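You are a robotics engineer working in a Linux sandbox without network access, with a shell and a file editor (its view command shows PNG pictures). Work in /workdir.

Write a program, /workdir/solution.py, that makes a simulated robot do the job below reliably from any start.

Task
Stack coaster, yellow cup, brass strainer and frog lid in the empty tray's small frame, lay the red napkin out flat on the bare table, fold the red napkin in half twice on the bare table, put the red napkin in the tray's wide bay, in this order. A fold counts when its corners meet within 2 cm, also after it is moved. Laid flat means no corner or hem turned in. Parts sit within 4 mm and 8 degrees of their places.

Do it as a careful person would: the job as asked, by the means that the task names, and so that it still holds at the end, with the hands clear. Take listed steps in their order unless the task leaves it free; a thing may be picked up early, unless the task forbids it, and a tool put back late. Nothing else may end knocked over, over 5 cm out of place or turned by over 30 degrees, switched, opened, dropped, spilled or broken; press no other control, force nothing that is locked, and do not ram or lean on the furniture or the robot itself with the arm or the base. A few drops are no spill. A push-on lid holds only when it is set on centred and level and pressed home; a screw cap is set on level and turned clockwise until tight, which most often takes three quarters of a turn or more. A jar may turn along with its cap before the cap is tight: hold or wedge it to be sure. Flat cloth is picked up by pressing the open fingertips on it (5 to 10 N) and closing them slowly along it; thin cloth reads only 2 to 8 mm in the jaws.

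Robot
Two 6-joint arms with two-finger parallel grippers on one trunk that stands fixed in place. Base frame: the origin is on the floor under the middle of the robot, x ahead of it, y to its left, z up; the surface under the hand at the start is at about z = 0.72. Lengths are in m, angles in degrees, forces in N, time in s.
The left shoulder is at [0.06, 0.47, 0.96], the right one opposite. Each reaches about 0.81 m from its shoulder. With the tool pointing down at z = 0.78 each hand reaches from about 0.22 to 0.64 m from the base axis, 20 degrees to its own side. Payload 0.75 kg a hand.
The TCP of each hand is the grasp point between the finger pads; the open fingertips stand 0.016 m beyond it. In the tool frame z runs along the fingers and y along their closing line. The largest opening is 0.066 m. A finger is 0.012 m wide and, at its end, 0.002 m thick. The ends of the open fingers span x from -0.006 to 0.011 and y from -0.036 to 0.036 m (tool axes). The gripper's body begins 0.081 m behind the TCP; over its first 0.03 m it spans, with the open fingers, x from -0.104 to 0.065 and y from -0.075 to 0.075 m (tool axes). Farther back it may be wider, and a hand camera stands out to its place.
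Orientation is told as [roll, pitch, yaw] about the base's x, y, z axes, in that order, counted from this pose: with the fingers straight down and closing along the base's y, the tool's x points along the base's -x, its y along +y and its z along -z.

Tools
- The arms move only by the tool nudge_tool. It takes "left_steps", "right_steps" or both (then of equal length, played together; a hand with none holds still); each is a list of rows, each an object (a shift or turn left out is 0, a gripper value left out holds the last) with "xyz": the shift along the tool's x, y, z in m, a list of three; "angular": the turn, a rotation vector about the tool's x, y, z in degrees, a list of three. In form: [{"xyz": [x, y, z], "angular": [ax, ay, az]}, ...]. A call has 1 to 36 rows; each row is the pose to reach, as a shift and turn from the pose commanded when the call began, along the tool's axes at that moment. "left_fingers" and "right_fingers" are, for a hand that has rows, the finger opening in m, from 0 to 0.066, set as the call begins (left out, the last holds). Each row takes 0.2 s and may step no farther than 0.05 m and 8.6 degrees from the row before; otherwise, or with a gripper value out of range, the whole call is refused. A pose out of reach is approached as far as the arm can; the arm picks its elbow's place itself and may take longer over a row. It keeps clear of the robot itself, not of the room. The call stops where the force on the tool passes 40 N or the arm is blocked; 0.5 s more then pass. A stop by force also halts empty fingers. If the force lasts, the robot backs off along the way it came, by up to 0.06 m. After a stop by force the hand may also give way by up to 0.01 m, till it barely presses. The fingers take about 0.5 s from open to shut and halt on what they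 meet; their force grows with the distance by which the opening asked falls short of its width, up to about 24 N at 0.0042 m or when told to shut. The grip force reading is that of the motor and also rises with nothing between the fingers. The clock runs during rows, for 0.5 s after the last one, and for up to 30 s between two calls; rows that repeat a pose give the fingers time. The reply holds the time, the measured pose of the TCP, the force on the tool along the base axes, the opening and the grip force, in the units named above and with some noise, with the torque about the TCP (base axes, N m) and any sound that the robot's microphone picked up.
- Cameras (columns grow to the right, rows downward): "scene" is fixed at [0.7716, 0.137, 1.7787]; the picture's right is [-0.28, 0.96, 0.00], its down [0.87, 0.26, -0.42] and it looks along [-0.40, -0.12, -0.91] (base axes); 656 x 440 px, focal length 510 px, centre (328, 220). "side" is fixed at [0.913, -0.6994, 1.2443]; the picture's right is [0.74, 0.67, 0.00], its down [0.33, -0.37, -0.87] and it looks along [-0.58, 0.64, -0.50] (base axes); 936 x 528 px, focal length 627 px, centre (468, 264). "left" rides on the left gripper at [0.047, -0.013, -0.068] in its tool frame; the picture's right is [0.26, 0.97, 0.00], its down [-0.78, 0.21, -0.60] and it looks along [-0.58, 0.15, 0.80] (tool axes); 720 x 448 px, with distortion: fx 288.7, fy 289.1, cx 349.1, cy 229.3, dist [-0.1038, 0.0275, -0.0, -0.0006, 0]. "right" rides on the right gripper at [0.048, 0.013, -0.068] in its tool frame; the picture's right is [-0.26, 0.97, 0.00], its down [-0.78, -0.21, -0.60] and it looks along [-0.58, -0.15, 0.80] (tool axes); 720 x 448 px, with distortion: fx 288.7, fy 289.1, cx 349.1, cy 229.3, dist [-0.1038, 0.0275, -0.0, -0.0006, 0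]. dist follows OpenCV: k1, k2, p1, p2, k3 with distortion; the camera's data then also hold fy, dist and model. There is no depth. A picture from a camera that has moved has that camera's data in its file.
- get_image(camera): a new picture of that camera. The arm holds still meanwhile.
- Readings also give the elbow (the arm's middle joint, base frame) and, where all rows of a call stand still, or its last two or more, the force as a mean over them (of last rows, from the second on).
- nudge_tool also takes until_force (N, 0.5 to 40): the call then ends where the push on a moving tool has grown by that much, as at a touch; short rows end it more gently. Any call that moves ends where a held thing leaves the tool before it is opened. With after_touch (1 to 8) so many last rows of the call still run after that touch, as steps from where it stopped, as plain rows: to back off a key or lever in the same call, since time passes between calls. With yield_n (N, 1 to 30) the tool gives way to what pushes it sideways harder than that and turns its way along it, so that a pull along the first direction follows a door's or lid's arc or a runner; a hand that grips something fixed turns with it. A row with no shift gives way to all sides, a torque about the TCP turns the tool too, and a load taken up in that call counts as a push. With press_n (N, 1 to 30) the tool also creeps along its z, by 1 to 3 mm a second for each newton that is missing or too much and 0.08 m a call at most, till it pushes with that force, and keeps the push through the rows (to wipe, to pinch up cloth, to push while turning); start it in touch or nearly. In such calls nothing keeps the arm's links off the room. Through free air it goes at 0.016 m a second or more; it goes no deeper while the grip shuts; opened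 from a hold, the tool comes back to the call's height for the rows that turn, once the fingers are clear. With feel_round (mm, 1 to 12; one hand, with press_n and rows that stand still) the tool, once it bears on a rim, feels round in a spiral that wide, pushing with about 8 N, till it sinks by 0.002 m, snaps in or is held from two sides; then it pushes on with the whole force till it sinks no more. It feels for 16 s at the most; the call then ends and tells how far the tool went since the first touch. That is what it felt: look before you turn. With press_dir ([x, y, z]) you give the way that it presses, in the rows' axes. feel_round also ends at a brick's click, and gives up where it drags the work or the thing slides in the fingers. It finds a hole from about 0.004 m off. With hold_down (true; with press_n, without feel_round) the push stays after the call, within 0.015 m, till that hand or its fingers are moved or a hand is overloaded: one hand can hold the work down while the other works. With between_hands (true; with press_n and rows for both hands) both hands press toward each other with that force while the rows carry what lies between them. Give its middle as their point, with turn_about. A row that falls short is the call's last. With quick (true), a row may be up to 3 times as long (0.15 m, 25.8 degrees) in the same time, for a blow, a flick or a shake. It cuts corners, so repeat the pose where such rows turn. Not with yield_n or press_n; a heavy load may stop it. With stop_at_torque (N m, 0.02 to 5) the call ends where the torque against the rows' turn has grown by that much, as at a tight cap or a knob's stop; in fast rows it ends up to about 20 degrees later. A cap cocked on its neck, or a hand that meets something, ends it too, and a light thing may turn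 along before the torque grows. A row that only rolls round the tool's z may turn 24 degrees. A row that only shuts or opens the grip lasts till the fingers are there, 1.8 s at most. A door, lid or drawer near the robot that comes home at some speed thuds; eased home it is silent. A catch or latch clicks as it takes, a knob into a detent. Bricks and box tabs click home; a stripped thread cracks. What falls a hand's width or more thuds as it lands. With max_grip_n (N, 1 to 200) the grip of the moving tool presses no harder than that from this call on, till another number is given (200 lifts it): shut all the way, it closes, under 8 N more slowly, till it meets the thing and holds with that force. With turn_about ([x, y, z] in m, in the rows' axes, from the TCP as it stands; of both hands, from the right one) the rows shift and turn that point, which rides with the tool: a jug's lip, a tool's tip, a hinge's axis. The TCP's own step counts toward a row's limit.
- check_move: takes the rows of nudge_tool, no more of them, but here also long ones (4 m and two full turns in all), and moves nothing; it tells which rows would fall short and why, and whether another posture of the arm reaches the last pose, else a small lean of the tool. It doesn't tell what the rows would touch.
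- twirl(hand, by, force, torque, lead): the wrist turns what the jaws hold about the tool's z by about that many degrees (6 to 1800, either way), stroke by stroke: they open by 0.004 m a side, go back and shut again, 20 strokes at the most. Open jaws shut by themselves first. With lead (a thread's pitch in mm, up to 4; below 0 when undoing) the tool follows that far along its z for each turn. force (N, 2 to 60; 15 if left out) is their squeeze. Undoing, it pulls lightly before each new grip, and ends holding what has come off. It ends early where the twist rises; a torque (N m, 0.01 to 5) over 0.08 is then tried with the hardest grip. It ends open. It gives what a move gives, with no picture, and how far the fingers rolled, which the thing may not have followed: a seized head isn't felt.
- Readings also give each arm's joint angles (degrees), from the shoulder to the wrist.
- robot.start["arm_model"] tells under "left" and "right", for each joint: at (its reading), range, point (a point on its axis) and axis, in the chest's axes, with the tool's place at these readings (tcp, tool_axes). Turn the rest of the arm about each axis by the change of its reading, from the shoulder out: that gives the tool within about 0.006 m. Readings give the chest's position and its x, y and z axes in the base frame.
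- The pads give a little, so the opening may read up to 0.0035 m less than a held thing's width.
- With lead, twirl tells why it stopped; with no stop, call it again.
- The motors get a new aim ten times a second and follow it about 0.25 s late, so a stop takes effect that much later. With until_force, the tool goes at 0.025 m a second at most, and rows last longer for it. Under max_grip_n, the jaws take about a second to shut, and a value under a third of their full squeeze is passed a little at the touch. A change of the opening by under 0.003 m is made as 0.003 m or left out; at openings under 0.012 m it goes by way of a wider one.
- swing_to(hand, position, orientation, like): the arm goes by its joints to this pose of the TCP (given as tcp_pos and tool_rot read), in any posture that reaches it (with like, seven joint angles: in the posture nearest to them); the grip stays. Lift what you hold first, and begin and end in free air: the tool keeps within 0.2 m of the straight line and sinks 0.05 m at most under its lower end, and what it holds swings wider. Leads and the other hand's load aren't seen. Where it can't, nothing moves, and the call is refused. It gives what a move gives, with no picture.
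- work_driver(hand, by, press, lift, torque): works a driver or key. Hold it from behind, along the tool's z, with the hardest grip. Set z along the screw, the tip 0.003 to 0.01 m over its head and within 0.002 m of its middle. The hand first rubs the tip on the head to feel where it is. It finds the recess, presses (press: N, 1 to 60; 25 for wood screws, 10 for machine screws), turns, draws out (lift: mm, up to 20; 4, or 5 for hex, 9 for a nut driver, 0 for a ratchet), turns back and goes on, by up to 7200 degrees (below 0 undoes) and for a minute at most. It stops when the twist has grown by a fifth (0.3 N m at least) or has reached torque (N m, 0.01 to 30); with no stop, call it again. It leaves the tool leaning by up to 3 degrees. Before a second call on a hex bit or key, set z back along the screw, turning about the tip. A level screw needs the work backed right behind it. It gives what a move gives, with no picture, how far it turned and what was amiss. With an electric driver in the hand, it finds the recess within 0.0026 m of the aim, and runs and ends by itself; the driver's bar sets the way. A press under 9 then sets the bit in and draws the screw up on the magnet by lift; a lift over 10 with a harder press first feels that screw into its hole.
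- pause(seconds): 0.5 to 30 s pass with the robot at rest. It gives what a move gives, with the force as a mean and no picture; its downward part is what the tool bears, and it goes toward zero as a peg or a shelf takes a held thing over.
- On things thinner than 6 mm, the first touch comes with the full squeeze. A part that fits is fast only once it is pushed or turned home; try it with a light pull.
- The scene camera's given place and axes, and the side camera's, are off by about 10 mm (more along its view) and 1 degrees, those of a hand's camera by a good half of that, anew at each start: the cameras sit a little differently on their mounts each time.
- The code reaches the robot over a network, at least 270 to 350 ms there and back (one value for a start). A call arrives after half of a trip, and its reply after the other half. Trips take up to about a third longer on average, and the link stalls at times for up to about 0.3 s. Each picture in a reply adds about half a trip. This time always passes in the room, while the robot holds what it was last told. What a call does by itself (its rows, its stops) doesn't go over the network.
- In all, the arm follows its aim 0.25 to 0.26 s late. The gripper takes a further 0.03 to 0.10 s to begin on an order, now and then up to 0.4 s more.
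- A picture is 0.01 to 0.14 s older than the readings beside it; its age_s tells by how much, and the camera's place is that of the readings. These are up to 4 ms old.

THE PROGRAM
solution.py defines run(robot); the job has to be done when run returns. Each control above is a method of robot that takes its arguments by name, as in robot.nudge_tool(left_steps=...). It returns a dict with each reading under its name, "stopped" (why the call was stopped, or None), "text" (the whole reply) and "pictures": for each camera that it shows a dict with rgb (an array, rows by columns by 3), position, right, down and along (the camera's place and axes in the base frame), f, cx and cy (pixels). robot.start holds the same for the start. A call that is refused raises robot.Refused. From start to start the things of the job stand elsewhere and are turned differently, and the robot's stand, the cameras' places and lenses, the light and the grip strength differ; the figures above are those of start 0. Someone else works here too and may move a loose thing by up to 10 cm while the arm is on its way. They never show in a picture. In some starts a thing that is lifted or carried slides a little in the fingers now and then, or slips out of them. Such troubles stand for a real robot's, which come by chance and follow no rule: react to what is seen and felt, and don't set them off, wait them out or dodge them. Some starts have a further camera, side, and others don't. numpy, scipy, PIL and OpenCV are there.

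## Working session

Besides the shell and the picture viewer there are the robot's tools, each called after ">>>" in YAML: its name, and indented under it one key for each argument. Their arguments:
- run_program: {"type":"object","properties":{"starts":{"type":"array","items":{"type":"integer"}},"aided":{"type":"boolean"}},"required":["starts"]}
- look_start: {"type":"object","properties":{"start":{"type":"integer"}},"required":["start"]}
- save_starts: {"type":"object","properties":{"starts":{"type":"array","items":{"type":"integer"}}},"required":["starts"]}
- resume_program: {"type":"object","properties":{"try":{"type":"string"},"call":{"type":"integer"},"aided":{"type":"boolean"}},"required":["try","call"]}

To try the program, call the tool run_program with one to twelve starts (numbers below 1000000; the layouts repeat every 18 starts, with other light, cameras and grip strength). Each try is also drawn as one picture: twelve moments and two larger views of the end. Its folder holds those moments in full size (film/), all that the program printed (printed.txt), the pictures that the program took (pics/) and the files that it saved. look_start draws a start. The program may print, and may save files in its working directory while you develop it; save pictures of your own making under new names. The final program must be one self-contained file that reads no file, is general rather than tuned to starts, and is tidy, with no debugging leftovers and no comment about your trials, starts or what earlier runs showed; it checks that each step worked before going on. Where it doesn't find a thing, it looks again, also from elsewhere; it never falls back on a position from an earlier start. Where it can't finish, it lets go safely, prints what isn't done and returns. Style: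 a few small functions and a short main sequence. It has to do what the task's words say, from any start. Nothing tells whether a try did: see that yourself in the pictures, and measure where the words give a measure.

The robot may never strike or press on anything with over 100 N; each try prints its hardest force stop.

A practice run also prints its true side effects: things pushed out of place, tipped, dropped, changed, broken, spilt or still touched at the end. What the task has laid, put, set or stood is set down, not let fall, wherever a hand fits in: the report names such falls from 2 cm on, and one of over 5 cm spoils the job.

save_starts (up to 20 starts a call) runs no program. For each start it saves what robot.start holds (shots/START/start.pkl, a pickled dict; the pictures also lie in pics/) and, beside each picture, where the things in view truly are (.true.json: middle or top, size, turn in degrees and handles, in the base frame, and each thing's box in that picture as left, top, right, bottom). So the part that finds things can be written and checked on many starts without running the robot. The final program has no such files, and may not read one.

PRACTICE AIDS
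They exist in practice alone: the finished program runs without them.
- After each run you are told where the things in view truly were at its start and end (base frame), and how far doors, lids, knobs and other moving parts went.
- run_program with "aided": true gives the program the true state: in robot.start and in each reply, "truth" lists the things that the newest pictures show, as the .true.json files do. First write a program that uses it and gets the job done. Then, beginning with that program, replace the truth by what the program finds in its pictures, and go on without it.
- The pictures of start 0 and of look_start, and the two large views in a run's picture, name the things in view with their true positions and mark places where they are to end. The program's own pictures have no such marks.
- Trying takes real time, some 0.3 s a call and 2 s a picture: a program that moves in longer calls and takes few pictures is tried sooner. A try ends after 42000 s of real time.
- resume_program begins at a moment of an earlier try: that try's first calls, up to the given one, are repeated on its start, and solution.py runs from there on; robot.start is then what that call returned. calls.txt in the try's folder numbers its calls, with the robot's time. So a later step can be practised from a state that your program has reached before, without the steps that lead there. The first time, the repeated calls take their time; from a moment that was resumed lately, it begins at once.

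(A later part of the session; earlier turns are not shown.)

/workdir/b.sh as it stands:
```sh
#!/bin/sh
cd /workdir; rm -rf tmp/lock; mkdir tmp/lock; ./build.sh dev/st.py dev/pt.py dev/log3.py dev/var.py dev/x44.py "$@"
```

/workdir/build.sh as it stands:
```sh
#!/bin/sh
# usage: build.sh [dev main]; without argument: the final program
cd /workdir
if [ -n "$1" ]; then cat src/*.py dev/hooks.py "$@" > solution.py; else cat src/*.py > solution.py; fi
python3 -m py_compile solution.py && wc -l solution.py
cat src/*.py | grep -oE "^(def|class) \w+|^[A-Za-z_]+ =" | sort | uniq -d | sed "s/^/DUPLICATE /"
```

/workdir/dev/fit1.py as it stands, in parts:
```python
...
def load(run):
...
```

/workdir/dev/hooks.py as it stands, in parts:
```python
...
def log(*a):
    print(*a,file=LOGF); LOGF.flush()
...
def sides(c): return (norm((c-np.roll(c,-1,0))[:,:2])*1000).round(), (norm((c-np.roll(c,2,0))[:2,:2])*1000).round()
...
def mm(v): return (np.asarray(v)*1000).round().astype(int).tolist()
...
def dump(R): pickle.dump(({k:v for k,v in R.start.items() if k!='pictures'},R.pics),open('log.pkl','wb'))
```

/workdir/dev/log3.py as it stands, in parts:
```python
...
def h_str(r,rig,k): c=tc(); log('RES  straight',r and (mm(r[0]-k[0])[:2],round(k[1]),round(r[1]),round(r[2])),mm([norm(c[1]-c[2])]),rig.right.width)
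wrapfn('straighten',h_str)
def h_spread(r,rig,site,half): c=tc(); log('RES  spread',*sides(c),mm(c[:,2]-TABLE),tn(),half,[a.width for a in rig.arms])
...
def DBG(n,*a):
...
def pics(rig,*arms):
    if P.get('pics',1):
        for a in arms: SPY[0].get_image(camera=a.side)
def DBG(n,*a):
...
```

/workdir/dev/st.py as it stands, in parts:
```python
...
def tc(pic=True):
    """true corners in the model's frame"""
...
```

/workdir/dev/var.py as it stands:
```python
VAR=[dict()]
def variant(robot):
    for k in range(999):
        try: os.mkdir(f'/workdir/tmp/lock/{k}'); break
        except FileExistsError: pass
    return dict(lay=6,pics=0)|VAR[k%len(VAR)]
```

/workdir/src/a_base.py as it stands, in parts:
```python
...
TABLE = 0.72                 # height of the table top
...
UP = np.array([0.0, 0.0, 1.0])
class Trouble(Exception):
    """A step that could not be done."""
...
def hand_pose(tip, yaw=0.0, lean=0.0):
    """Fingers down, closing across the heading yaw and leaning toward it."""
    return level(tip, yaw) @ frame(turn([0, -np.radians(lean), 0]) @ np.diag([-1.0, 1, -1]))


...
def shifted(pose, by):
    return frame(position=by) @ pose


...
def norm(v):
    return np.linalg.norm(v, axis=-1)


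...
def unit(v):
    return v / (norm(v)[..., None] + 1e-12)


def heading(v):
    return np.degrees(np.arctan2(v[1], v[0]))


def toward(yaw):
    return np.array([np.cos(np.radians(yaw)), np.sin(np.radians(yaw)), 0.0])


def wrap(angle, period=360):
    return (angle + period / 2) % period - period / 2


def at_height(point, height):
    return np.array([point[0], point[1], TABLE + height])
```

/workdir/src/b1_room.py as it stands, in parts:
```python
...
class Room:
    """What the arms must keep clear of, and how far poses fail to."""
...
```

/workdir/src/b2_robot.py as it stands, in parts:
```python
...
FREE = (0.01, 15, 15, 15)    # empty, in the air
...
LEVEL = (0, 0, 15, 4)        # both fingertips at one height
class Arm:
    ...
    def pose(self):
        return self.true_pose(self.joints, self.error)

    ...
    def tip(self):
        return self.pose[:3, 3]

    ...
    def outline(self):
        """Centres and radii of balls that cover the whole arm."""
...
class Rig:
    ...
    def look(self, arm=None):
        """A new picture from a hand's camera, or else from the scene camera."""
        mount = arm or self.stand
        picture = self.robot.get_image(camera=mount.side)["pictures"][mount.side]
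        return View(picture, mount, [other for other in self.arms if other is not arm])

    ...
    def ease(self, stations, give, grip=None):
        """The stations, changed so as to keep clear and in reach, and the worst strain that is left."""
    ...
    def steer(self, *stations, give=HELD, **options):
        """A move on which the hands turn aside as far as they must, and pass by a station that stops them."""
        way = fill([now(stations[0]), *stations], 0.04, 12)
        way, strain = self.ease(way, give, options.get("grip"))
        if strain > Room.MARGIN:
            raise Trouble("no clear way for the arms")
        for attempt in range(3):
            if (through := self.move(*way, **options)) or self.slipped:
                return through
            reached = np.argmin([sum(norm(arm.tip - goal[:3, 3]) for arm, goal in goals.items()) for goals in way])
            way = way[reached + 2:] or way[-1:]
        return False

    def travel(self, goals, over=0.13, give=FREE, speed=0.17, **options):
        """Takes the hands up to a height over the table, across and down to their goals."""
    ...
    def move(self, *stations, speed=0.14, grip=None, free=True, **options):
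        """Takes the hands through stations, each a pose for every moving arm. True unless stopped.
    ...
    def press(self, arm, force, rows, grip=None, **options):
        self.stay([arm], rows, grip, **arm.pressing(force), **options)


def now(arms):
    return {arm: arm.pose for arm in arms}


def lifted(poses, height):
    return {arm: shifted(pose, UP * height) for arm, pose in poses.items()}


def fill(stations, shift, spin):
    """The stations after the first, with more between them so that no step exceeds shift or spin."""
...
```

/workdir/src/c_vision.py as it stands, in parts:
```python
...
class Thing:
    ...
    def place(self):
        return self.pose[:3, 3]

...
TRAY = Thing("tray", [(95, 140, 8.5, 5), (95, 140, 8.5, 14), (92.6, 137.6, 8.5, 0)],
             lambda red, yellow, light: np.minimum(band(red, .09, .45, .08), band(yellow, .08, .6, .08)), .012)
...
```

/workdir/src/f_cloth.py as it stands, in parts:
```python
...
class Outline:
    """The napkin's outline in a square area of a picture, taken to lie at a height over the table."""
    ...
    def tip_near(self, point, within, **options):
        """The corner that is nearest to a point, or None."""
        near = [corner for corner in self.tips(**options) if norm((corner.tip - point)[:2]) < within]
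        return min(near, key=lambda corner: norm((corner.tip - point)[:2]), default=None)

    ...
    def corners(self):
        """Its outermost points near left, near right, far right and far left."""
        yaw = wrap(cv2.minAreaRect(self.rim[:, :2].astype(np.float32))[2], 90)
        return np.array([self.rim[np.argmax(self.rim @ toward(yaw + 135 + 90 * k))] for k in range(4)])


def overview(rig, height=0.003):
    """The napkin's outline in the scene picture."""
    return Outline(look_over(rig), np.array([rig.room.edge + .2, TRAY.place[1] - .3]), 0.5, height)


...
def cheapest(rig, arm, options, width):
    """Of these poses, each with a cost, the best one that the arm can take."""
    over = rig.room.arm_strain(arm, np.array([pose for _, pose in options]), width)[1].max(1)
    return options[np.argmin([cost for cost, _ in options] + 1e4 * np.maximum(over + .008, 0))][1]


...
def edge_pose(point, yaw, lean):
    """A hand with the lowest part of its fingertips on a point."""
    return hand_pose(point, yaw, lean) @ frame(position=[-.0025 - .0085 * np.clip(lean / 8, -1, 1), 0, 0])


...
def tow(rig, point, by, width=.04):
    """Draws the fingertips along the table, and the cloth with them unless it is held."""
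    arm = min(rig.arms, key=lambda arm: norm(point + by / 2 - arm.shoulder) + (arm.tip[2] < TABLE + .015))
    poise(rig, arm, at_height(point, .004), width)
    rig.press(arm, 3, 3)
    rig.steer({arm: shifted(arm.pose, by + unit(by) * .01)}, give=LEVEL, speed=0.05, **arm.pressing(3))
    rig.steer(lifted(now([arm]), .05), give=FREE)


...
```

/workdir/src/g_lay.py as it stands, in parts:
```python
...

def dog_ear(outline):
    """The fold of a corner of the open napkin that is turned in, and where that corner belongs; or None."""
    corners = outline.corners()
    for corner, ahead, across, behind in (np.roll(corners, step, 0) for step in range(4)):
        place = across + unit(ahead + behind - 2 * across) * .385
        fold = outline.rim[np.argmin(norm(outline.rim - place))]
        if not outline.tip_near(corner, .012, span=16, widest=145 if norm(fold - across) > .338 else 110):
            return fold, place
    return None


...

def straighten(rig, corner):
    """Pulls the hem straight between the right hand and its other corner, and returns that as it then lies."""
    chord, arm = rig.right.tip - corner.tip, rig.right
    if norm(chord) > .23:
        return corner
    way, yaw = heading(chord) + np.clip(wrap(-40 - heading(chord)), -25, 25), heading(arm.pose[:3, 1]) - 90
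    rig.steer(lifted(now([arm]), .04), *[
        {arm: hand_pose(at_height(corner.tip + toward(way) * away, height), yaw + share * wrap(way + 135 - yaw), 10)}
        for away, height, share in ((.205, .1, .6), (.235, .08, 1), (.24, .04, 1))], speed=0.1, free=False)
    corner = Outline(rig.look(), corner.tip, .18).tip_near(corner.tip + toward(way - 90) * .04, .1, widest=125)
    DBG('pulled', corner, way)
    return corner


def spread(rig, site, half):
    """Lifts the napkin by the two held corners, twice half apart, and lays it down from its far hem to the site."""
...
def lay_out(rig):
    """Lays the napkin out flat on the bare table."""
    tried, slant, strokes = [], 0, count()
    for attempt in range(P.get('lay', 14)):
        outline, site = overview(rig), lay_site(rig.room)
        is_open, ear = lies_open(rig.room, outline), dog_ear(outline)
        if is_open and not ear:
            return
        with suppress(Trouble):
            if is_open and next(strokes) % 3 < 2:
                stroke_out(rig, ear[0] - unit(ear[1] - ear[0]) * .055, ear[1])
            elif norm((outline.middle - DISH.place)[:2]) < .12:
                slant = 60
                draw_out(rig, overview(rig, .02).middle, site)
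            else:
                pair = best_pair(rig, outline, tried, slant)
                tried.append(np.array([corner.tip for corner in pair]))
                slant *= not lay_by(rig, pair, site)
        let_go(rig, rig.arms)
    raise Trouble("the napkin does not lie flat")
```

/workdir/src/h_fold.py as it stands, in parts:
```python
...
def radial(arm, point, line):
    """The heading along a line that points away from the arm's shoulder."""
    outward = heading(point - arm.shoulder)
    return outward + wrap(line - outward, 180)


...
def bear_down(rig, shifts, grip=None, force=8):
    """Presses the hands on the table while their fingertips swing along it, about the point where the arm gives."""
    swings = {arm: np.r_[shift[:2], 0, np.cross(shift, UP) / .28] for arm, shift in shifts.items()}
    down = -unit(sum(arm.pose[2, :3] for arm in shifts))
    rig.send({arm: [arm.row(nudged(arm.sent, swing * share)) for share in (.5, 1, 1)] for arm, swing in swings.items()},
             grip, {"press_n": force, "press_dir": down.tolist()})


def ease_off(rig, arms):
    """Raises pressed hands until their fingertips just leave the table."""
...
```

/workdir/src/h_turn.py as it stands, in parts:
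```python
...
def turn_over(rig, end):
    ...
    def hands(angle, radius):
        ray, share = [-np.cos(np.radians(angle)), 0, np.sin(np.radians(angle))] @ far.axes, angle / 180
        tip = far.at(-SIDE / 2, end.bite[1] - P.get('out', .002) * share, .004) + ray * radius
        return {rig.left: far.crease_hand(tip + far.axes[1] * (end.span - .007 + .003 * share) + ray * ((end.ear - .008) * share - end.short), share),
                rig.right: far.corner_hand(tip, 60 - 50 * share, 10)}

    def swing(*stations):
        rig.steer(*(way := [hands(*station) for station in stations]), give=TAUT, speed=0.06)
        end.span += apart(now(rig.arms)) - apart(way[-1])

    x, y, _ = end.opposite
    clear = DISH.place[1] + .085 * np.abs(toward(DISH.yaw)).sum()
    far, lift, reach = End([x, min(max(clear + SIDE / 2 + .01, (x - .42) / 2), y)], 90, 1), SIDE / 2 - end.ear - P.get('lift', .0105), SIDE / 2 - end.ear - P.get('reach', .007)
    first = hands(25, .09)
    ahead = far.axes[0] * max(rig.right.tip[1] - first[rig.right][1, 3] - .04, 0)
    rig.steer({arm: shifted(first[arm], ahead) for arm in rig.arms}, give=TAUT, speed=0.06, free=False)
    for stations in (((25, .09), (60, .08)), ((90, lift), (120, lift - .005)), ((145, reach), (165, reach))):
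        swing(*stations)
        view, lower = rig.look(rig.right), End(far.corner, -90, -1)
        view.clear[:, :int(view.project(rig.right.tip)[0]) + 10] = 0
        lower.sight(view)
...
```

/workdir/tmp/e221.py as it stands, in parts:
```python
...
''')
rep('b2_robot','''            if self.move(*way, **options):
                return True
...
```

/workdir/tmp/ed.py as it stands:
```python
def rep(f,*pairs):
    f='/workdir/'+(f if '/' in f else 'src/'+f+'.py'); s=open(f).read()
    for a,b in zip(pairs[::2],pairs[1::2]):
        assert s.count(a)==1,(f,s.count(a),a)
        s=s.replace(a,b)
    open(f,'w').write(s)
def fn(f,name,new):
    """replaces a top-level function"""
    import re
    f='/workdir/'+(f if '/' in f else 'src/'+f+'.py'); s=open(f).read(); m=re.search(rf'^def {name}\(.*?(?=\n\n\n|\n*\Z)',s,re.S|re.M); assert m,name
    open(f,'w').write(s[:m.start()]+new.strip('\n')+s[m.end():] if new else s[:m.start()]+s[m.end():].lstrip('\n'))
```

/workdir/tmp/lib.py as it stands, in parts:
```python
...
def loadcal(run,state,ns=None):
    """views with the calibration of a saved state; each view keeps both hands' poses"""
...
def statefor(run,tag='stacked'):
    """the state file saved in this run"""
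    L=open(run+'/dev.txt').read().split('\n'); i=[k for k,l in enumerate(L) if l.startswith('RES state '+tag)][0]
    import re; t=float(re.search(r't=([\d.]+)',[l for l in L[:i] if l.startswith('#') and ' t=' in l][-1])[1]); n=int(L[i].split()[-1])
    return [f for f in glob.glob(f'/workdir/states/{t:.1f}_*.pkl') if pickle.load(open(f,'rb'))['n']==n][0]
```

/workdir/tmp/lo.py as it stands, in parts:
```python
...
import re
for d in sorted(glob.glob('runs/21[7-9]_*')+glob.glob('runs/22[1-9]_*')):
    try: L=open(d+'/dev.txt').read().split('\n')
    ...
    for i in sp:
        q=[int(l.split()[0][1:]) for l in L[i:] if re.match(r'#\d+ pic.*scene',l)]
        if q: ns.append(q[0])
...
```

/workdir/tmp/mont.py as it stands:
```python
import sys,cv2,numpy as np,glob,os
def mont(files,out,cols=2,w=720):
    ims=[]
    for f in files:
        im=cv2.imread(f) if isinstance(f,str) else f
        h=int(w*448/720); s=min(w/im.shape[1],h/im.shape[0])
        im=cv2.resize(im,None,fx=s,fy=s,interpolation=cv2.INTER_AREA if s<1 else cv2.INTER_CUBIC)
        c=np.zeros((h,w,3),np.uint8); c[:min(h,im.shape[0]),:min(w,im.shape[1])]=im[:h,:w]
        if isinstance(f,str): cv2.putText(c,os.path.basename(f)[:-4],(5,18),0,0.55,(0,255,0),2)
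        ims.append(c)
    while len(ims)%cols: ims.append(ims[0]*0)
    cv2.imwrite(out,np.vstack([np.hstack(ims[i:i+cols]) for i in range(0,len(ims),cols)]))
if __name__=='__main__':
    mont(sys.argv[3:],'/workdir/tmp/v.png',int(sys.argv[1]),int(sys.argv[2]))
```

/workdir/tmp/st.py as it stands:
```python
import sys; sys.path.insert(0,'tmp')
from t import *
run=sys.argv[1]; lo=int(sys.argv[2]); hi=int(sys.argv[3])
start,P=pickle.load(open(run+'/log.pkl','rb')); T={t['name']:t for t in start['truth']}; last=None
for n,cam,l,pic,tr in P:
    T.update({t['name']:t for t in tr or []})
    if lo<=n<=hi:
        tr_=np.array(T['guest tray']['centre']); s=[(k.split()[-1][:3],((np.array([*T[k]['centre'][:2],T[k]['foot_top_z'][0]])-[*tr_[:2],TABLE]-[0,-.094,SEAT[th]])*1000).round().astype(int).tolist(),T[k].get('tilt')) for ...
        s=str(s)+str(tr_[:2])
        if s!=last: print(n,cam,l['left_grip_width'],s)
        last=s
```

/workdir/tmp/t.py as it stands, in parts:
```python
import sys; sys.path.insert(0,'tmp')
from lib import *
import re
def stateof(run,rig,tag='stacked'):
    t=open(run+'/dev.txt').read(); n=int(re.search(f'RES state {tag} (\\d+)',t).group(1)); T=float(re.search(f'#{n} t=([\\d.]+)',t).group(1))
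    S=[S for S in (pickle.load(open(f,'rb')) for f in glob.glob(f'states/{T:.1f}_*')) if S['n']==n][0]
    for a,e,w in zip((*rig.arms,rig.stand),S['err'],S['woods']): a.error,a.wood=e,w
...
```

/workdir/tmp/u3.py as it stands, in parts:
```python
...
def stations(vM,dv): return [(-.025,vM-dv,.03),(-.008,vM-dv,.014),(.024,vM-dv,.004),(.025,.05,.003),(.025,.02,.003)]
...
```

```bash
cd /workdir; sed -n 40,49p dev/log3.py | cut -c1-420; sed -n 58,68p dev/log3.py | cut -c1-300; cat > tmp/st17.py <<'E'
import sys,glob,re,numpy as np,collections
R=[]
for d in sorted(glob.glob('/workdir/runs/*_start*')):
    n=int(d.split('/')[-1][:3])
    if n<int(sys.argv[1]): continue
    try: L=[l for l in open(d+'/dev.txt').read().replace(', ',',').split('\n') if l.startswith('RES')]
    except: continue
    f1=[l for l in L if l.startswith('RES F1')]
    if not f1: continue
    L=L[:L.index(f1[0])]
    g=lambda k:[l for l in L if re.match('RES +'+k,l)]
    if not g('hang'): continue
    le,ri=[eval(x) for x in re.findall(r'\[.*?\]',f1[0])]
    e=max(np.hypot(*le[:2]),np.hypot(*ri[:2]))
    P=[[eval(x) for x in re.findall(r'\[.*?\]',l)] for l in g('pinch ')]
    la=[eval(x) for x in re.findall(r'\[.*?\]',g('laid')[-1])]
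    h=g('hang')[-1].split(); st=int(d.split('start')[-1])
    if min(la[2])<358: continue
    R.append((e,f"{n}_{st} L{st%18} {le[:2]}{ri[:2]} n{len(P)} w{P[-1][0]} now{P[-1][-1]} h{h[3]} sep{h[-1]} {g('grips')[-1].split()[2]}".replace(', ',',')))
for e,r in sorted(R)[::-1][:int(sys.argv[2])]: print(round(e),r)
E
python3 tmp/st17.py 222 44
```

```text
    if n=='land': log('RES   land',a[0].side[0],mm((a[0].tip-a[1][:3,3])@a[1][:3,:3]),mtilt(a[0]))
    if n=='eased': log('RES  eased',[mm((x.tip-p[:3,3])@level([0,0,0],heading(p[:3,1])-90)[:3,:3]) for x,p in a[0].items()],[x.width for x in a[0]]); pics(rig,*a[0])
    if n=='trial': log('RES  trial',[x.width for x in rig.arms])
    if n=='grips': log('RES  grips',mm(tc(False)[:,2]-TABLE),a[0],mm([a[1],norm(a[2][0]-a[2][1])]))
    if n=='down': HAS['end']=a[0]; c=tc()[HAS['o1']]; log('RES  down',a[0][:2].round(3),mm((c[1::2]-c[::2])[:,:2]),mm([norm(rig.left.tip-rig.right.tip)]),[show(x.pose) for x in rig.arms],[x.width for x in rig.arms])
def h_f1(r,rig):
    c=tc(); o=HAS['o1']; log('RES F1',r,'T-B left',mm(c[o[1]]-c[o[0]]),'right',mm(c[o[3]]-c[o[2]])); shot()
def h_pl(r,rig,goals,*_):
    c=tc(); ax=HAS['ax']; o=HAS['o1']; log('RES  tilts',*HAS['tl'].values())
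    log('RES pinch',[round(a.width*1000,1) for a in rig.arms],'hand',mm([(a.tip-g[:3,3])@ax for a,g in goals.items()]),'moved',mm((c-HAS['c0'])[o]@ax),'now',mm([(c[i]-x.tip)@ax for i,x in zip(o,HAS['own'])]))
def DBG(n,*a):
    rig=HAS['rig']; _DBG(n,*a)
    if n=='end': end=a[0]; c=HAS['c0']=O4(tc()); log('RES end',end.side,mm(end.corner[:2]),round(end.yaw),EU(end,c-end.corner))
    if n=='stroked': c=tc(); log('RES  stroked',a[0].side,mm(a[0].tip-at_height(a[1],0)),mm(c[nearest(c,a[1])]-at_height(a[1],0)),mm(c[:,2]-TABLE))
    if n=='pressed': log('RES  pressed',a[0].side[0],mm((a[0].tip-a[1][:3,3])@a[1][:3,:3]),mtilt(a[0]))
    if n=='release': c=tc(); log('RES  release',show(a[0].pose),mm([a[0].tip[2]-TABLE]),inhand(a[0],c[nearest(c,a[0].tip)]),*sides(c))
    if n=='hang':
        c=tc()[HAS['o1']]; h=np.array([rig.left.tip]*2+[rig.right.tip]*2)
        log('RES  hang T-B',mm((c[1::2]-c[::2])[:,:2]),'y',mm((c-h)[:,1]),'x',mm((c-h)[:,0]),'z',mm(c[:,2]-TABLE),mm([norm(h[0]-h[2])]))
    if n=='closing': HAS.setdefault('cl',[]).append((mm(a[0].tip-TRAY.place),mtilt(a[0]))); pics(rig,a[0])
    if n=='pulled': c=tc(False); log('RES  pulled',round(a[1]),a[0] and (nearest(c,a[0][0]),mm(a[0][0]-c[nearest(c,a[0][0])]),round(a[0][1]),round(a[0][2])),mm([norm(c[1]-c[2]),c[1][0]-rig.room.edge]),mm((c-lay_site(rig.room))[:,:2]))
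107 225_290 L2 [107,-7][1,-21] n4 w[2.6,1.7] now[-38,123,-128,121] h[[46,-8],[17,-16]] sep[227] [7,4,2,5]
44 225_292 L4 [2,44][12,25] n2 w[1.6,1.6] now[-136,108,-122,122] h[[33,51],[42,22]] sep[231] [3,10,6,4]
41 226_303 L15 [-5,36][23,34] n1 w[1.1,1.8] now[-132,121,-119,119] h[[36,38],[29,31]] sep[250] [4,6,6,3]
39 223_275 L5 [38,10][6,3] n1 w[1.2,1.6] now[-119,129,-129,114] h[[31,24],[22,7]] sep[234] [15
35 222_262 L10 [35,-5][7,-8] n2 w[2.2,2.1] now[-91,121,-126,122] h[[18,-4],[6,-6]] sep[243] [
29 227_312 L6 [29,-1][1,1] n1 w[2.2,1.9] now[-106,124,-122,119] h[[75,-6],[14,3]] sep[235] [2,2,8,1]
28 230_331 L7 [20,19][5,9] n2 w[1.8,1.8] now[-117,125,-121,122] h[[9,18],[36,8]] sep[254] [1,1,6,4]
24 226_304 L16 [-14,20][4,21] n1 w[1.6,1.6] now[-116,124,-120,126] h[[17,26],[21,14]] sep[233] [5,10,6,2]
24 225_293 L5 [3,2][-14,20] n1 w[1.8,1.6] now[-117,124,-125,115] h[[34,8],[5,24]] sep[235] [4,12,5,12]
23 227_315 L9 [21,9][9,15] n2 w[1.7,1.7] now[-111,124,-118,126] h[[36,19],[35,4]] sep[243] [6,11,8,3]
22 225_280 L10 [-12,-7][-21,8] n2 w[1.7,2.0] now[-113,128,-125,78] h[[26,-8],[37,13]] sep[232] [5,1,7,3]
21 223_272 L2 [4,17][8,19] n1 w[1.6,1.6] now[-107,124,-122,119] h[[25,19],[22,14]] sep[233] [15
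20 225_289 L1 [4,20][2,20] n2 w[1.8,1.8] now[-113,107,-124,120] h[[19,27],[47,22]] sep[251] [5,1,7,5]
20 222_261 L9 [5,5][-4,20] n1 w[1.7,2.0] now[-121,126,-120,114] h[[15,11],[38,12]] sep[244] [
20 223_271 L1 [-3,-20][-11,-11] n1 w[1.9,1.9] now[-125,122,-133,110] h[[16,-20],[-3,-15]] sep[239] [10
20 226_290 L2 [14,14][13,12] n1 w[1.7,1.7] now[-117,123,-124,122] h[[33,20],[26,2]] sep[229] [7,1,7,1]
19 224_276 L6 [5,11][9,17] n1 w[1.7,1.7] now[-121,123,-124,123] h[[23,10],[28,5]] sep[233] [15
19 224_284 L14 [13,14][-5,14] n1 w[1.7,1.4] now[-120,123,-135,122] h[[10,9],[43,11]] sep[232] [15
18 224_286 L16 [4,14][8,16] n1 w[1.7,1.7] now[-122,125,-119,126] h[[19,12],[40,8]] sep[231] [15
18 222_256 L4 [10,11][11,14] n2 w[1.8,1.8] now[-120,123,-117,117] h[[4,9],[8,11]] sep[234] [
17 227_307 L1 [9,9][9,15] n3 w[2.0,1.7] now[-124,125,-126,118] h[[28,12],[14,13]] sep[252] [4,10,7,1]
17 230_328 L4 [6,16][5,16] n1 w[1.7,1.7] now[-90,125,-127,121] h[[30,18],[14,19]] sep[255] [4,6,6,5]
17 230_326 L2 [6,16][9,14] n2 w[2.0,1.8] now[-119,121,-126,120] h[[8,13],[25,7]] sep[233] [2,3,7,3]
17 226_299 L11 [5,13][6,16] n1 w[1.6,1.6] now[-123,124,-119,125] h[[21,14],[33,8]] sep[250] [2,6,5,5]
17 224_278 L8 [9,6][8,15] n1 w[1.9,1.5] now[-119,123,-126,119] h[[12,7],[56,10]] sep[237] [10
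17 226_292 L4 [9,6][7,15] n2 w[2.2,1.9] now[-124,122,-126,120] h[[21,8],[17,11]] sep[251] [3,9,6,4]
16 230_349 L7 [5,15][7,11] n1 w[1.8,1.6] now[-120,125,-122,124] h[[16,17],[36,11]] sep[252] [1,1,10,5]
16 230_332 L8 [10,7][9,13] n3 w[1.8,1.8] now[-118,126,-123,122] h[[15,6],[10,7]] sep[250] [9,2,7,1]
16 227_309 L3 [9,13][2,12] n1 w[1.2,1.8] now[-133,125,-122,122] h[[20,17],[40,7]] sep[255] [8,2,7,7]
15 223_274 L4 [14,6][7,8] n2 w[1.7,1.7] now[-118,127,-124,116] h[[21,6],[44,5]] sep[238] [
15 222_255 L3 [9,9][6,14] n1 w[1.4,2.0] now[-124,124,-124,122] h[[44,13],[25,9]] sep[255] [-10
15 224_285 L15 [2,9][9,12] n1 w[1.8,1.8] now[-123,118,-122,123] h[[25,9],[29,10]] sep[248] [-5
15 223_264 L12 [7,6][9,12] n1 w[1.7,1.7] now[-120,126,-119,125] h[[-1,2],[31,6]] sep[247] [-5
15 225_291 L3 [7,12][7,13] n1 w[1.7,2.0] now[-119,125,-124,121] h[[9,17],[11,10]] sep[253] [2,1,7,7]
15 225_248 L14 [8,8][7,13] n1 w[1.7,1.7] now[-123,121,-122,123] h[[11,13],[7,11]] sep[236] [1,1,10,1]
15 226_302 L14 [4,14][7,11] n1 w[1.9,1.5] now[-118,122,-122,125] h[[21,19],[47,3]] sep[234] [1,1,11,4]
15 223_269 L17 [-5,13][4,14] n1 w[1.8,2.2] now[-119,126,-120,126] h[[12,14],[19,9]] sep[236] [15
14 230_340 L16 [13,6][9,11] n1 w[1.7,1.7] now[-115,127,-120,125] h[[16,19],[34,0]] sep[235] [5,1,9,5]
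14 227_323 L17 [6,13][5,10] n3 w[1.6,1.6] now[-120,123,-116,126] h[[24,11],[16,8]] sep[232] [7,4,8,1]
14 225_279 L9 [10,6][10,10] n2 w[1.6,1.6] now[-116,126,-119,124] h[[18,8],[28,2]] sep[243] [7,1,7,5]
14 224_280 L10 [5,8][10,10] n2 w[1.7,1.7] now[-119,126,-125,108] h[[18,10],[24,-1]] sep[248] [-5
14 227_320 L14 [5,13][9,10] n1 w[1.8,1.8] now[-120,123,-121,126] h[[20,11],[39,6]] sep[233] [6,10,11,4]
14 225_287 L17 [7,12][3,7] n1 w[1.8,1.8] now[-121,125,-119,125] h[[17,12],[32,6]] sep[237] [3,8,8,4]
14 224_279 L9 [7,12][6,11] n2 w[1.8,1.6] now[-120,125,-117,120] h[[25,12],[17,7]] sep[249] [-5
```

```bash
cd /workdir; python3 tmp/crop.py '230_334 224_287 225_293 225_294 222_261 227_318 219_223 217_196 221_248 227_319 223_272 230_332' 'grips:0:right:0' 4 '(0,0,720,448)'; for r in 230_start334 224_start287 225_start293 225_start294 222_start261 227_start318 219_start223 217_start196 221_start248 222_start263; do echo $r $(grep -E "^RES +(laid|stroked)" runs/$r/dev.txt | cut -c4-90); done
```

```text
230_start334 laid [1, 2, 3, 0] [270, 267, 243, 248] [338, 386] [3, 8, 27, 1] (0.95, 0.747)
224_start287 laid [1, 2, 3, 0] [271, 269, 258, 260] [357, 389] [4, 1, 24, 4] (0.95, 0.744)
225_start293 laid [1, 2, 3, 0] [266, 268, 262, 260] [361, 386] [12, 5, 12, 4] (0.91, 0.732)
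225_start294 laid [1, 2, 3, 0] [268, 264, 260, 262] [355, 389] [13, 7, 10, 4] (0.94, 0.736) stroked right [28, -22, 9] [0, 11, 10] [4, 13, 7, 10] stroked right [29, -23, 9] [2, 8, 9] [4, 13, 7, 9]
222_start261 laid [1, 2, 3, 0] [269, 266, 263, 263] [362, 387] [3, 6, 26, 6] (0.95, 0.746)
227_start318 laid [1, 2, 3, 0] [271, 262, 255, 263] [356, 387] [7, 9, 0, 1] (0.93, 0.732)
219_start223 laid [1, 2, 3, 0] [271, 264, 249, 254] [341, 390] [4, 6, 16, 1] (0.93, 0.736)
217_start196 laid [1, 2, 3, 0] [274, 266, 248, 253] [342, 391] [7, 8, 29, 6] (0.95, 0.749)
221_start248 laid [1, 2, 3, 0] [268, 259, 255, 260] [347, 388] [1, 11, 25, 4] (0.92, 0.745)
222_start263 laid [1, 2, 3, 0] [269, 259, 271, 235] [369, 363] [12, 8, 3, 1] (0.9, 0.739)
```

View /workdir/tmp/v.png

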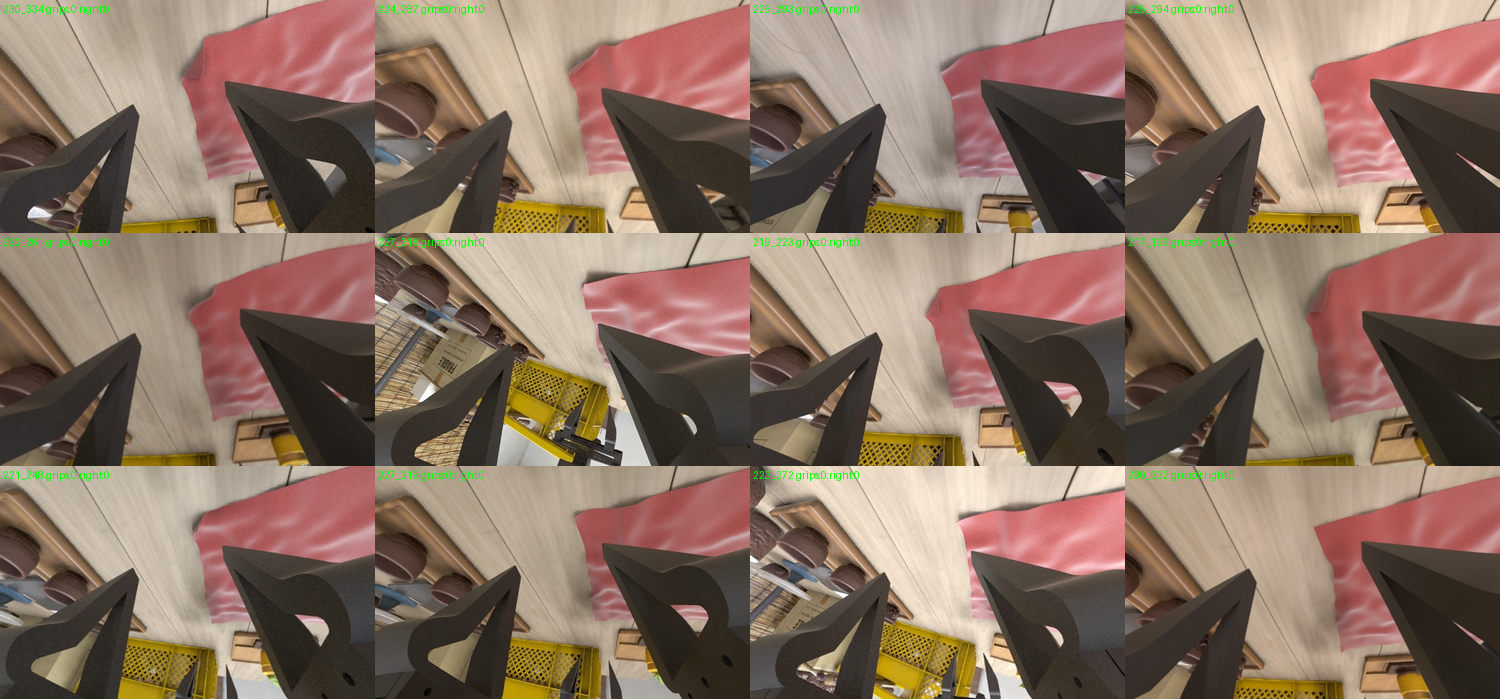

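```bash
cd /workdir; cat dev/st.py | cut -c1-260 | head -40; grep -n "state" runs/230_start334/dev.txt runs/224_start287/dev.txt runs/225_start294/dev.txt| cut -c1-200; cat > tmp/lo2.py <<'E'
from lib import *
import re,pickle
R=[]
for d in sorted(glob.glob('runs/21[7-9]_*')+glob.glob('runs/22[1-9]_*')+glob.glob('runs/230_*')):
    try: L=open(d+'/dev.txt').read().split('\n')
    except: continue
    i=[i for i,l in enumerate(L) if re.match(r'RES +laid',l)]
    if not i: continue
    i=i[0]; n=[int(l.split()[0][1:]) for l in L[:i] if re.match(r'#\d+ pic.*scene',l)]
    if not n: continue
    try: rig,V=loadcal(d,statefor(d),n[-1:])
    except Exception as e: continue
    o=Outline(V[0], np.array([rig.room.edge + .2, TRAY.place[1] - .3]), 0.5, .003)
    la=[eval(x) for x in re.findall(r'\[.*?\]',L[i])]
    R.append((d[5:].replace('start',''),la,o.__dict__))
pickle.dump(R,open('tmp/laid.pkl','wb')); print(len(R))
E
cd /workdir; time python3 tmp/lo2.py
```

```text
# ---- states and cloth logging
def skey(r): return f"/workdir/states/{r['t']:.1f}_{r['left_joint angles'][0]:.0f}_{r['right_joint angles'][1]:.0f}.pkl"
def save(rig,tag,**extra):
    R=SPY[0]; rig.send({a:[{"xyz":[0,0,0]}] for a in rig.arms},None,{}); M=(*rig.arms,rig.stand)
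    pickle.dump(dict(err=[a.error for a in M],poses=[th.pose for th in THINGS],boxes=rig.room.boxes,edge=rig.room.edge,woods=[a.wood for a in M],model=R.start['arm_model'],n=R.n,tag=tag,extra=extra,floor=[a.floor for a in rig.arms],play=[a.play for a in rig.ar
    log('RES state',tag,R.n)
def begin(robot,force=None):
    R=Spy(robot); SPY.append(R)
    if R.start['t']<1: return R,Rig(R),None,{}
    import glob
    key=lambda f:np.array([float(x) for x in f.split('/')[-1][:-4].split('_')])
    fs=sorted(glob.glob('/workdir/states/*.pkl'),key=lambda f:np.abs(key(f)-key(skey(R.start))).sum())
    if force: fs=glob.glob(f'/workdir/states/{force}*.pkl')
    log('state file',fs[0],skey(R.start))
    S=pickle.load(open(fs[0],'rb')); R.start=dict(R.start); R.start['arm_model']=S['model']; rig=Rig(R); R.n=S['n']
    for a,e,w in zip((*rig.arms,rig.stand),S['err'],S['woods']): a.error,a.wood=e,w
    for th,p in zip(THINGS,S['poses']): th.put(p)
    for a,p,s in zip(rig.arms,S.get('play',[]),S.get('sent',[])):
        if not force: a.play,a.sent=p,s
    for a,f in zip(rig.arms,S.get('floor',[])): a.floor=f
    rig.room.boxes,rig.room.edge=S['boxes'],S['edge']
    return R,rig,S['tag'],S['extra']
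HAS={}
def tc(pic=True):
    """true corners in the model's frame"""
    R=SPY[0]
    if pic:
        if HAS.get('side',True):
            try: R.get_image(camera='side')
            except Exception: HAS['side']=False; R.n-=0
        if not HAS.get('side',True): R.get_image(camera='scene')
    if 'red napkin' not in R.T: return np.zeros((4,3))
    g=(TRAY.place-tfoot(TRAY))*[1,1,0]
    return np.array(R.T['red napkin']['own_corners'])+np.nan_to_num(g)
def tn(): t=SPY[0].T.get('red napkin',{}); return t.get('lies_open'),t.get('top_z')
def sloc(st,v): v=np.asarray(v); return mm([v@st.along,v@st.across,v[2]])
def nearest(c,p): return int(np.argmin(norm((c-p)[:,:2])))
def wide(c): return int(max(norm(a-b) for a in c for b in c)*1000)
TOPS=[]
def top(view,mid,h=.003,r=.16):
runs/230_start334/dev.txt:363:RES state stacked 172
runs/230_start334/dev.txt:473:RES state laid 220
runs/230_start334/dev.txt:605:RES state t1 256
runs/230_start334/dev.txt:752:RES state t2 314
runs/224_start287/dev.txt:306:RES state stacked 145
runs/224_start287/dev.txt:420:RES state laid 196
runs/224_start287/dev.txt:567:RES state t1 242
runs/224_start287/dev.txt:697:RES state t2 298
runs/225_start294/dev.txt:561:RES state stacked 266
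runs/225_start294/dev.txt:675:RES state laid 317
runs/225_start294/dev.txt:906:RES state t1 401
runs/225_start294/dev.txt:1030:RES state t2 454
109
real	0m18.483s
user	0m17.728s
sys	0m0.736s
```

```bash
cd /workdir; cat > tmp/lo3.py <<'E'
from lib import *
import pickle
rows=[]
for n,la,D in pickle.load(open('tmp/laid.pkl','rb')):
    if la[0]!=[1,2,3,0]: continue
    o=Outline.__new__(Outline); o.__dict__=D; c=o.corners()
    r=norm((c-o.middle)[:,:2])*1000; k=2
    t=[o.tip_near(c[k],.012,span=s,widest=170) for s in (10,16,25)]
    par=(c[1]+c[3]-c[0]-c[2])@unit(c[2]-c[0])*1000
    d=norm(c-np.roll(c,2,0))*1000
    rows.append((la[1][2]+la[1][3],f"{n} true{la[1][2:]}{la[2]} z{la[3][2]} seen r{r.round().astype(int)} d{d[:2].round().astype(int)} par{par:.0f} ang{[x and round(x.angle) for x in t]} ear{dog_ear(o) is not None}",r[2],d[0],t[1].angle if t[1] else 180))
rows.sort()
for r in rows[:22]: print(r[0],r[1])
A=np.array([r[2:] for r in rows[22:]]); print(np.percentile(A,[0,2,5,50,95,98,100],axis=0).round().T)
E
python3 tmp/lo3.py
```

```text
491 230_334 true[243, 248][338, 386] z27 seen r[180 180 164 191] d[344 371] par13 ang[135, 126, 121] earFalse
501 217_196 true[248, 253][342, 391] z29 seen r[183 184 162 194] d[345 377] par18 ang[143, 138, 131] earFalse
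503 219_223 true[249, 254][341, 390] z16 seen r[181 182 166 195] d[348 377] par10 ang[127, 138, 132] earFalse
506 222_263 true[271, 235][369, 363] z3 seen r[179 180 180 182] d[359 363] par-1 ang[107, 94, 93] earFalse
515 221_248 true[255, 260][347, 388] z25 seen r[178 185 166 195] d[344 380] par7 ang[143, 132, 120] earFalse
518 224_287 true[258, 260][357, 389] z24 seen r[183 185 173 196] d[355 380] par8 ang[129, 122, 112] earFalse
518 227_318 true[255, 263][356, 387] z0 seen r[181 185 174 195] d[355 381] par0 ang[127, 130, 117] earFalse
522 225_293 true[262, 260][361, 386] z12 seen r[181 175 174 191] d[355 366] par5 ang[121, 107, 102] earFalse
522 225_294 true[260, 262][355, 389] z10 seen r[178 182 176 195] d[353 378] par-5 ang[135, 132, 112] earFalse
524 218_201 true[259, 265][350, 389] z9 seen r[177 182 173 193] d[349 375] par-11 ang[136, 137, None] earFalse
526 222_261 true[263, 263][362, 387] z26 seen r[184 182 175 194] d[359 376] par3 ang[128, 116, 103] earFalse
527 223_272 true[264, 263][365, 386] z9 seen r[182 182 178 194] d[361 377] par5 ang[102, 103, 90] earFalse
528 227_319 true[262, 266][361, 384] z8 seen r[176 181 178 190] d[354 372] par-7 ang[111, 95, 94] earFalse
529 219_226 true[259, 270][364, 381] z3 seen r[174 180 180 192] d[354 372] par-7 ang[100, 103, 94] earFalse
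532 224_282 true[262, 270][368, 386] z1 seen r[179 181 181 192] d[360 373] par-5 ang[88, 89, 85] earFalse
533 230_327 true[271, 262][357, 385] z7 seen r[181 179 173 195] d[355 374] par-4 ang[94, 100, 94] earFalse
534 217_195 true[266, 268][367, 386] z8 seen r[178 184 178 190] d[356 374] par-7 ang[99, 103, 93] earFalse
534 221_240 true[265, 269][367, 387] z11 seen r[186 178 175 193] d[361 371] par6 ang[92, 95, 90] earFalse
534 222_262 true[259, 275][375, 385] z1 seen r[181 178 182 195] d[363 373] par-5 ang[90, 92, 86] earFalse
534 223_275 true[264, 270][366, 387] z3 seen r[178 183 180 195] d[358 378] par-6 ang[99, 91, 89] earFalse
535 222_256 true[260, 275][371, 384] z5 seen r[179 176 181 192] d[360 369] par-9 ang[108, 95, 89] earFalse
535 230_335 true[266, 269][364, 386] z9 seen r[177 184 180 192] d[357 375] par-10 ang[99, 92, 89] earFalse
[[176. 176. 178. 182. 185. 186. 186.]
 [351. 352. 355. 366. 373. 374. 375.]
 [ 82.  86.  88.  95. 103. 105. 113.]]
```

```bash
cd /workdir/tmp; cat > e1.py <<'E'
from ed import *
rep('h_turn',"P.get('out', .002)","P.get('out', -.004)","P.get('lift', .0105)","P.get('lift', .0085)")
rep('b2_robot','''        way = fill([now(stations[0]), *stations], 0.04, 12)
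        way, strain = self.ease(way, give, options.get("grip"))
        if strain > Room.MARGIN:
            raise Trouble("no clear way for the arms")
''','''        for shift in (give[0], FREE[0]):
            way, strain = self.ease(fill([now(stations[0]), *stations], 0.04, 12), (shift, *give[1:]), options.get("grip"))
            if strain < Room.MARGIN:
                break
        else:
            raise Trouble("no clear way for the arms")
''')
fn('g_lay','straighten','''
def straighten(rig, corner):
    """Pulls the hem straight between the right hand and its other corner, and returns that as it then lies."""
    anchor, arm = corner.tip + [1.3 * max(rig.room.edge + .025 - corner.tip[0], 0), 0, 0], rig.right
    chord = arm.tip - anchor
    if norm(chord) > .23:
        return corner
    way, yaw = heading(chord) + np.clip(wrap(-40 - heading(chord)), -25, 25), heading(arm.pose[:3, 1]) - 90
    rig.steer(lifted(now([arm]), .04), *[
        {arm: hand_pose(at_height(anchor + toward(way) * away, height), yaw + share * wrap(way + 135 - yaw), 10)}
        for away, height, share in ((.205, .1, .6), (.235, .08, 1), (.24, .04, 1))], speed=0.1, free=False)
    corner = Outline(rig.look(), anchor, .18).tip_near(anchor + toward(way - 90) * .04, .1, widest=125)
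    DBG('pulled', corner, way)
    return corner
''')
fn('f_cloth','poise','''
def poise(rig, arm, point, yaw, width):
    """Brings the fingertips down on the table at a point."""
    goal = {arm: cheapest(rig, arm, [(lean, edge_pose(at_height(point, .004), yaw, lean)) for lean in range(0, 46, 5)], width)}
    rig.travel(lifted(goal, .03), over=.09, grip=width)
    rig.move(goal, speed=0.04, free=False)
    rig.press(arm, 3, 3)
''')
rep('f_cloth','''    poise(rig, arm, at_height(point, .004), width)
    rig.press(arm, 3, 3)
''','''    poise(rig, arm, point, heading(point - arm.shoulder), width)
''')
fn('f_cloth','stroke_out','''
def stroke_out(rig, fold, flap):
    """Brushes low over a corner that is turned in at a fold, presses it down and bends it back a little."""
    arm, way = min(rig.arms, key=lambda arm: norm(fold - arm.shoulder)), unit(flap)
    poise(rig, arm, fold - flap - way * .035, radial(arm, fold, heading(way) + 90), .03)
    ease_off(rig, [arm])
    DBG('stroked', arm, fold + flap)
    rig.steer({arm: shifted(arm.pose, (fold + flap - way * P.get('sin', .026) - arm.tip) * [1, 1, 0] + UP * P.get('sz', .001))}, give=LEVEL, speed=0.04, free=False)
    DBG('stroked', arm, fold + flap)
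    for grip in P.get('sg', (None, .022)):
        bear_down(rig, {arm: 0 * UP}, grip)
        DBG('stroked', arm, fold + flap)
    rig.steer(lifted(now([arm]), .05), give=FREE)
''')
fn('g_lay','dog_ear','''
def dog_ear(outline):
    """Where a corner of the open napkin is turned up, and the way from there to where it belongs; or None."""
    for corner in outline.corners():
        if not outline.tip_near(corner, .012, span=16, widest=113):
            out = corner - outline.middle
            return corner, unit(out) * max(.184 - norm(out), .01)
    return None
''')
rep('g_lay','''        if is_open and not ear:
            return
        with suppress(Trouble):
            if is_open and next(strokes) % 3 < 2:
                stroke_out(rig, ear[0] - unit(ear[1] - ear[0]) * .055, ear[1])
''','''        stroking = is_open and ear and next(strokes) % 3 < 2
        if is_open and not stroking and (not ear or norm(ear[1]) < .02):
            return
        with suppress(Trouble):
            if stroking:
                stroke_out(rig, *ear)
''')
rep('dev/log3.py',"mm(c[:,2]-TABLE))\n    if n=='pressed'","mm(c[:,2]-TABLE),a[0].width); pics(rig,a[0])\n    if n=='pressed'")
E
python3 e1.py; cd ..; grep -n "stroke_out\|def popq" -A1 dev/*.py | grep -v "^dev/x" | cut -c1-260; cat > tmp/lo4.py <<'E'
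from lib import *
import pickle
for n,la,D in pickle.load(open('tmp/laid.pkl','rb')):
    o=Outline.__new__(Outline); o.__dict__=D; e=dog_ear(o)
    if e: print(n,la,((e[0]-o.middle)*1000).round()[:2],(e[1]*1000).round()[:2])
E
python3 tmp/lo4.py; sed -n 215,222p runs/230_start334/calls.txt | cut -c1-100;  grep -E "^RES +(hem|tow|fetch|pulled|overview|close|sweep|Trouble)" runs/230_start336/dev.txt | cut -c1-200 | head -20
```

```text
dev/hooks.py:61:def popq():
dev/hooks.py-62-    L=open('/workdir/dev/q.txt').read().strip().split('\n'); open('/workdir/dev/q.txt','w').write('\n'.join(L[1:])+'\n'); log('RES Q',L[0]); return eval(L[0])
217_196 [[1, 2, 3, 0], [274, 266, 248, 253], [342, 391], [7, 8, 29, 6]] [ 127. -100.] [ 18. -14.]
218_201 [[1, 2, 3, 0], [268, 253, 259, 265], [350, 389], [1, 13, 9, 3]] [ 125. -119.] [ 8. -8.]
219_223 [[1, 2, 3, 0], [271, 264, 249, 254], [341, 390], [4, 6, 16, 1]] [ 118. -117.] [ 12. -12.]
221_248 [[1, 2, 3, 0], [268, 259, 255, 260], [347, 388], [1, 11, 25, 4]] [ 127. -107.] [ 14. -12.]
222_261 [[1, 2, 3, 0], [269, 266, 263, 263], [362, 387], [3, 6, 26, 6]] [ 137. -109.] [ 8. -6.]
224_287 [[1, 2, 3, 0], [271, 269, 258, 260], [357, 389], [4, 1, 24, 4]] [ 137. -106.] [ 9. -7.]
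225_294 [[1, 2, 3, 0], [268, 264, 260, 262], [355, 389], [13, 7, 10, 4]] [ 131. -117.] [ 7. -7.]
227_318 [[1, 2, 3, 0], [271, 262, 255, 263], [356, 387], [7, 9, 0, 1]] [ 127. -119.] [ 7. -7.]
230_334 [[1, 2, 3, 0], [270, 267, 243, 248], [338, 386], [3, 8, 27, 1]] [136. -92.] [ 16. -11.]
215 405.6 s get_image
216 406.9 s nudge_tool
217 408.6 s nudge_tool
218 413.8 s nudge_tool
219 414.1 s get_image
220 415.6 s nudge_tool
221 415.9 s get_image
222 420.9 s nudge_tool
RES  overview 0.0206 [160, 162] 21 0.8 [129, 143, 158, 132] (0.32, 0.766)
RES  overview 0.0199 [158, 159] 21 0.79 [128, 141, 153, 130] (0.32, 0.766)
RES  overview 0.0362 [213, 245] 0 0.7 [162, 167, 243, 155] (0.51, 0.756)
RES  hem [(1, 4), (2, 6)] [[151, 83], [-3, -43], [244, -52], [228, 107]]
RES  tow [598, 64] [-123, -103] [[549, 175], [326, 73], [503, -71], [617, 64]]
RES  overview 0.044 [226, 252] 43 0.77 [251, 224, 172, 169] (0.61, 0.753)
RES  hem [(1, 6), (2, 8)] [[160, 79], [-63, -23], [114, -167], [228, -32]]
RES  close r (2, [-2, -2, 2], 125, 129, 90)
RES  sweep True r 0.0017 hd-250 t25>110 [0, -1, -5] [[15, -3, -12]]
RES  pulled -40 (1, [3, 2, 18], 1, 105) [248, -33] [[159, 84], [-68, -43], [119, -196], [227, -28]]
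RES  close l (1, [-6, -1, 18], 1, 3, 85)
RES  overview 0.0472 [251, 257] -43 0.73 [164, 251, 248, 208] (0.67, 0.755)
RES  hem [(1, 18), (2, 34)] [[159, 84], [-68, -43], [129, -201], [227, -28]]
RES  close r (2, [-25, 16, -25], 82, 84, 139)
RES  sweep True r 0.0014 hd82 t10>82 [1, -5, -4] [[2, -6, -48]]
RES  pulled -40 (1, [-4, -1, 3], 9, 95) [227, -23] [[147, 95], [-58, -91], [122, -200], [229, -54]]
RES  close l (1, [-2, 1, 3], 9, 7, 87)
RES  sweep False l 0.0 hd9 t35>9 [-6, -4, -8] [[25, 16, 0]]
RES  overview 0.0478 [253, 269] -39 0.7 [195, 264, 248, 181] (0.68, 0.757)
RES  hem [(1, 13), (2, 6)] [[131, 96], [-63, -97], [159, -223], [229, -53]]
```

```bash
cd /workdir; cat > dev/q.txt <<'E'
dict(pics=1,x="(stroke_out(rig,*dog_ear(overview(rig))),rig.look(rig.right),log('RES ear',dog_ear(overview(rig)),*sides(tc()),mm(tc(False)[:,2]-TABLE)))")
E
./b.sh
```

```text
2293 solution.py
```

>>> resume_program:
  try: "230_start334"
  call: 220
  aided: true

```text
start 334: the program ran to its end; ended at 448 s after 24 calls; force stops 0; side effects: none; picture: runs/231_start334/film.png
truly, at the start (base frame, m): wooden coaster middle [0.609, 0.159, 0.728], turned -112.0 degrees; yellow guest cup middle [0.548, 0.054, 0.745], turned -56.0 degrees; brass strainer middle [0.45, -0.07, 0.736], turned -137.0 degrees; frog lid middle [0.358, -0.062, 0.737], turned 112.0 degrees; red napkin middle [0.438, -0.402, 0.738], its own corners [[0.39, -0.308, 0.749], [0.342, -0.437, 0.748], [0.489, -0.497, 0.725], [0.532, -0.353, 0.73]], 31% lying open; bare table top [0.493, -0.06, 0.72], turned -90.0 degrees; tray's wide bay top [0.385, 0.264, 0.726], turned -90.0 degrees; bamboo dish middle [0.441, -0.404, 0.731], turned -108.0 degrees; guest tray middle [0.385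, 0.22, 0.728], turned -90.0 degrees; box lid middle [0.62, -0.63, 0.806], turned -85.0 degrees; gift box middle [0.62, -0.63, 0.768], turned -85.0 degrees; tea serving jug middle [0.813, -0.369, 0.764], turned -130.0 degrees; spare wooden slat middle [0.691, 0.285, 0.886], turned -90.0 degrees
truly, at the end (base frame, m): wooden coaster middle [0.387, 0.126, 0.734], turned -90.0 degrees; yellow guest cup middle [0.387, 0.127, 0.765], turned -88.0 degrees; brass strainer middle [0.386, 0.126, 0.784], turned -155.0 degrees; frog lid middle [0.386, 0.126, 0.811], turned 100.0 degrees; red napkin middle [0.411, -0.099, 0.722], its own corners [[0.538, 0.053, 0.721], [0.27, 0.027, 0.723], [0.288, -0.242, 0.728], [0.549, -0.21, 0.741]], 95% lying open; bare table top [0.493, -0.06, 0.72], turned -90.0 degrees; tray's wide bay top [0.386, 0.263, 0.726], turned -90.0 degrees; guest tray middle [0.386, 0.219, 0.728], turned -90.0 degrees; bamboo dish middle [0.441, -0.404, 0.731], turned -108.0 degrees
truly, parts that move: tea scale tare button slides from 0 (shut) to 2 (open) mm: -0 at the start, -0 to -0 on the way, -0 at the end
```

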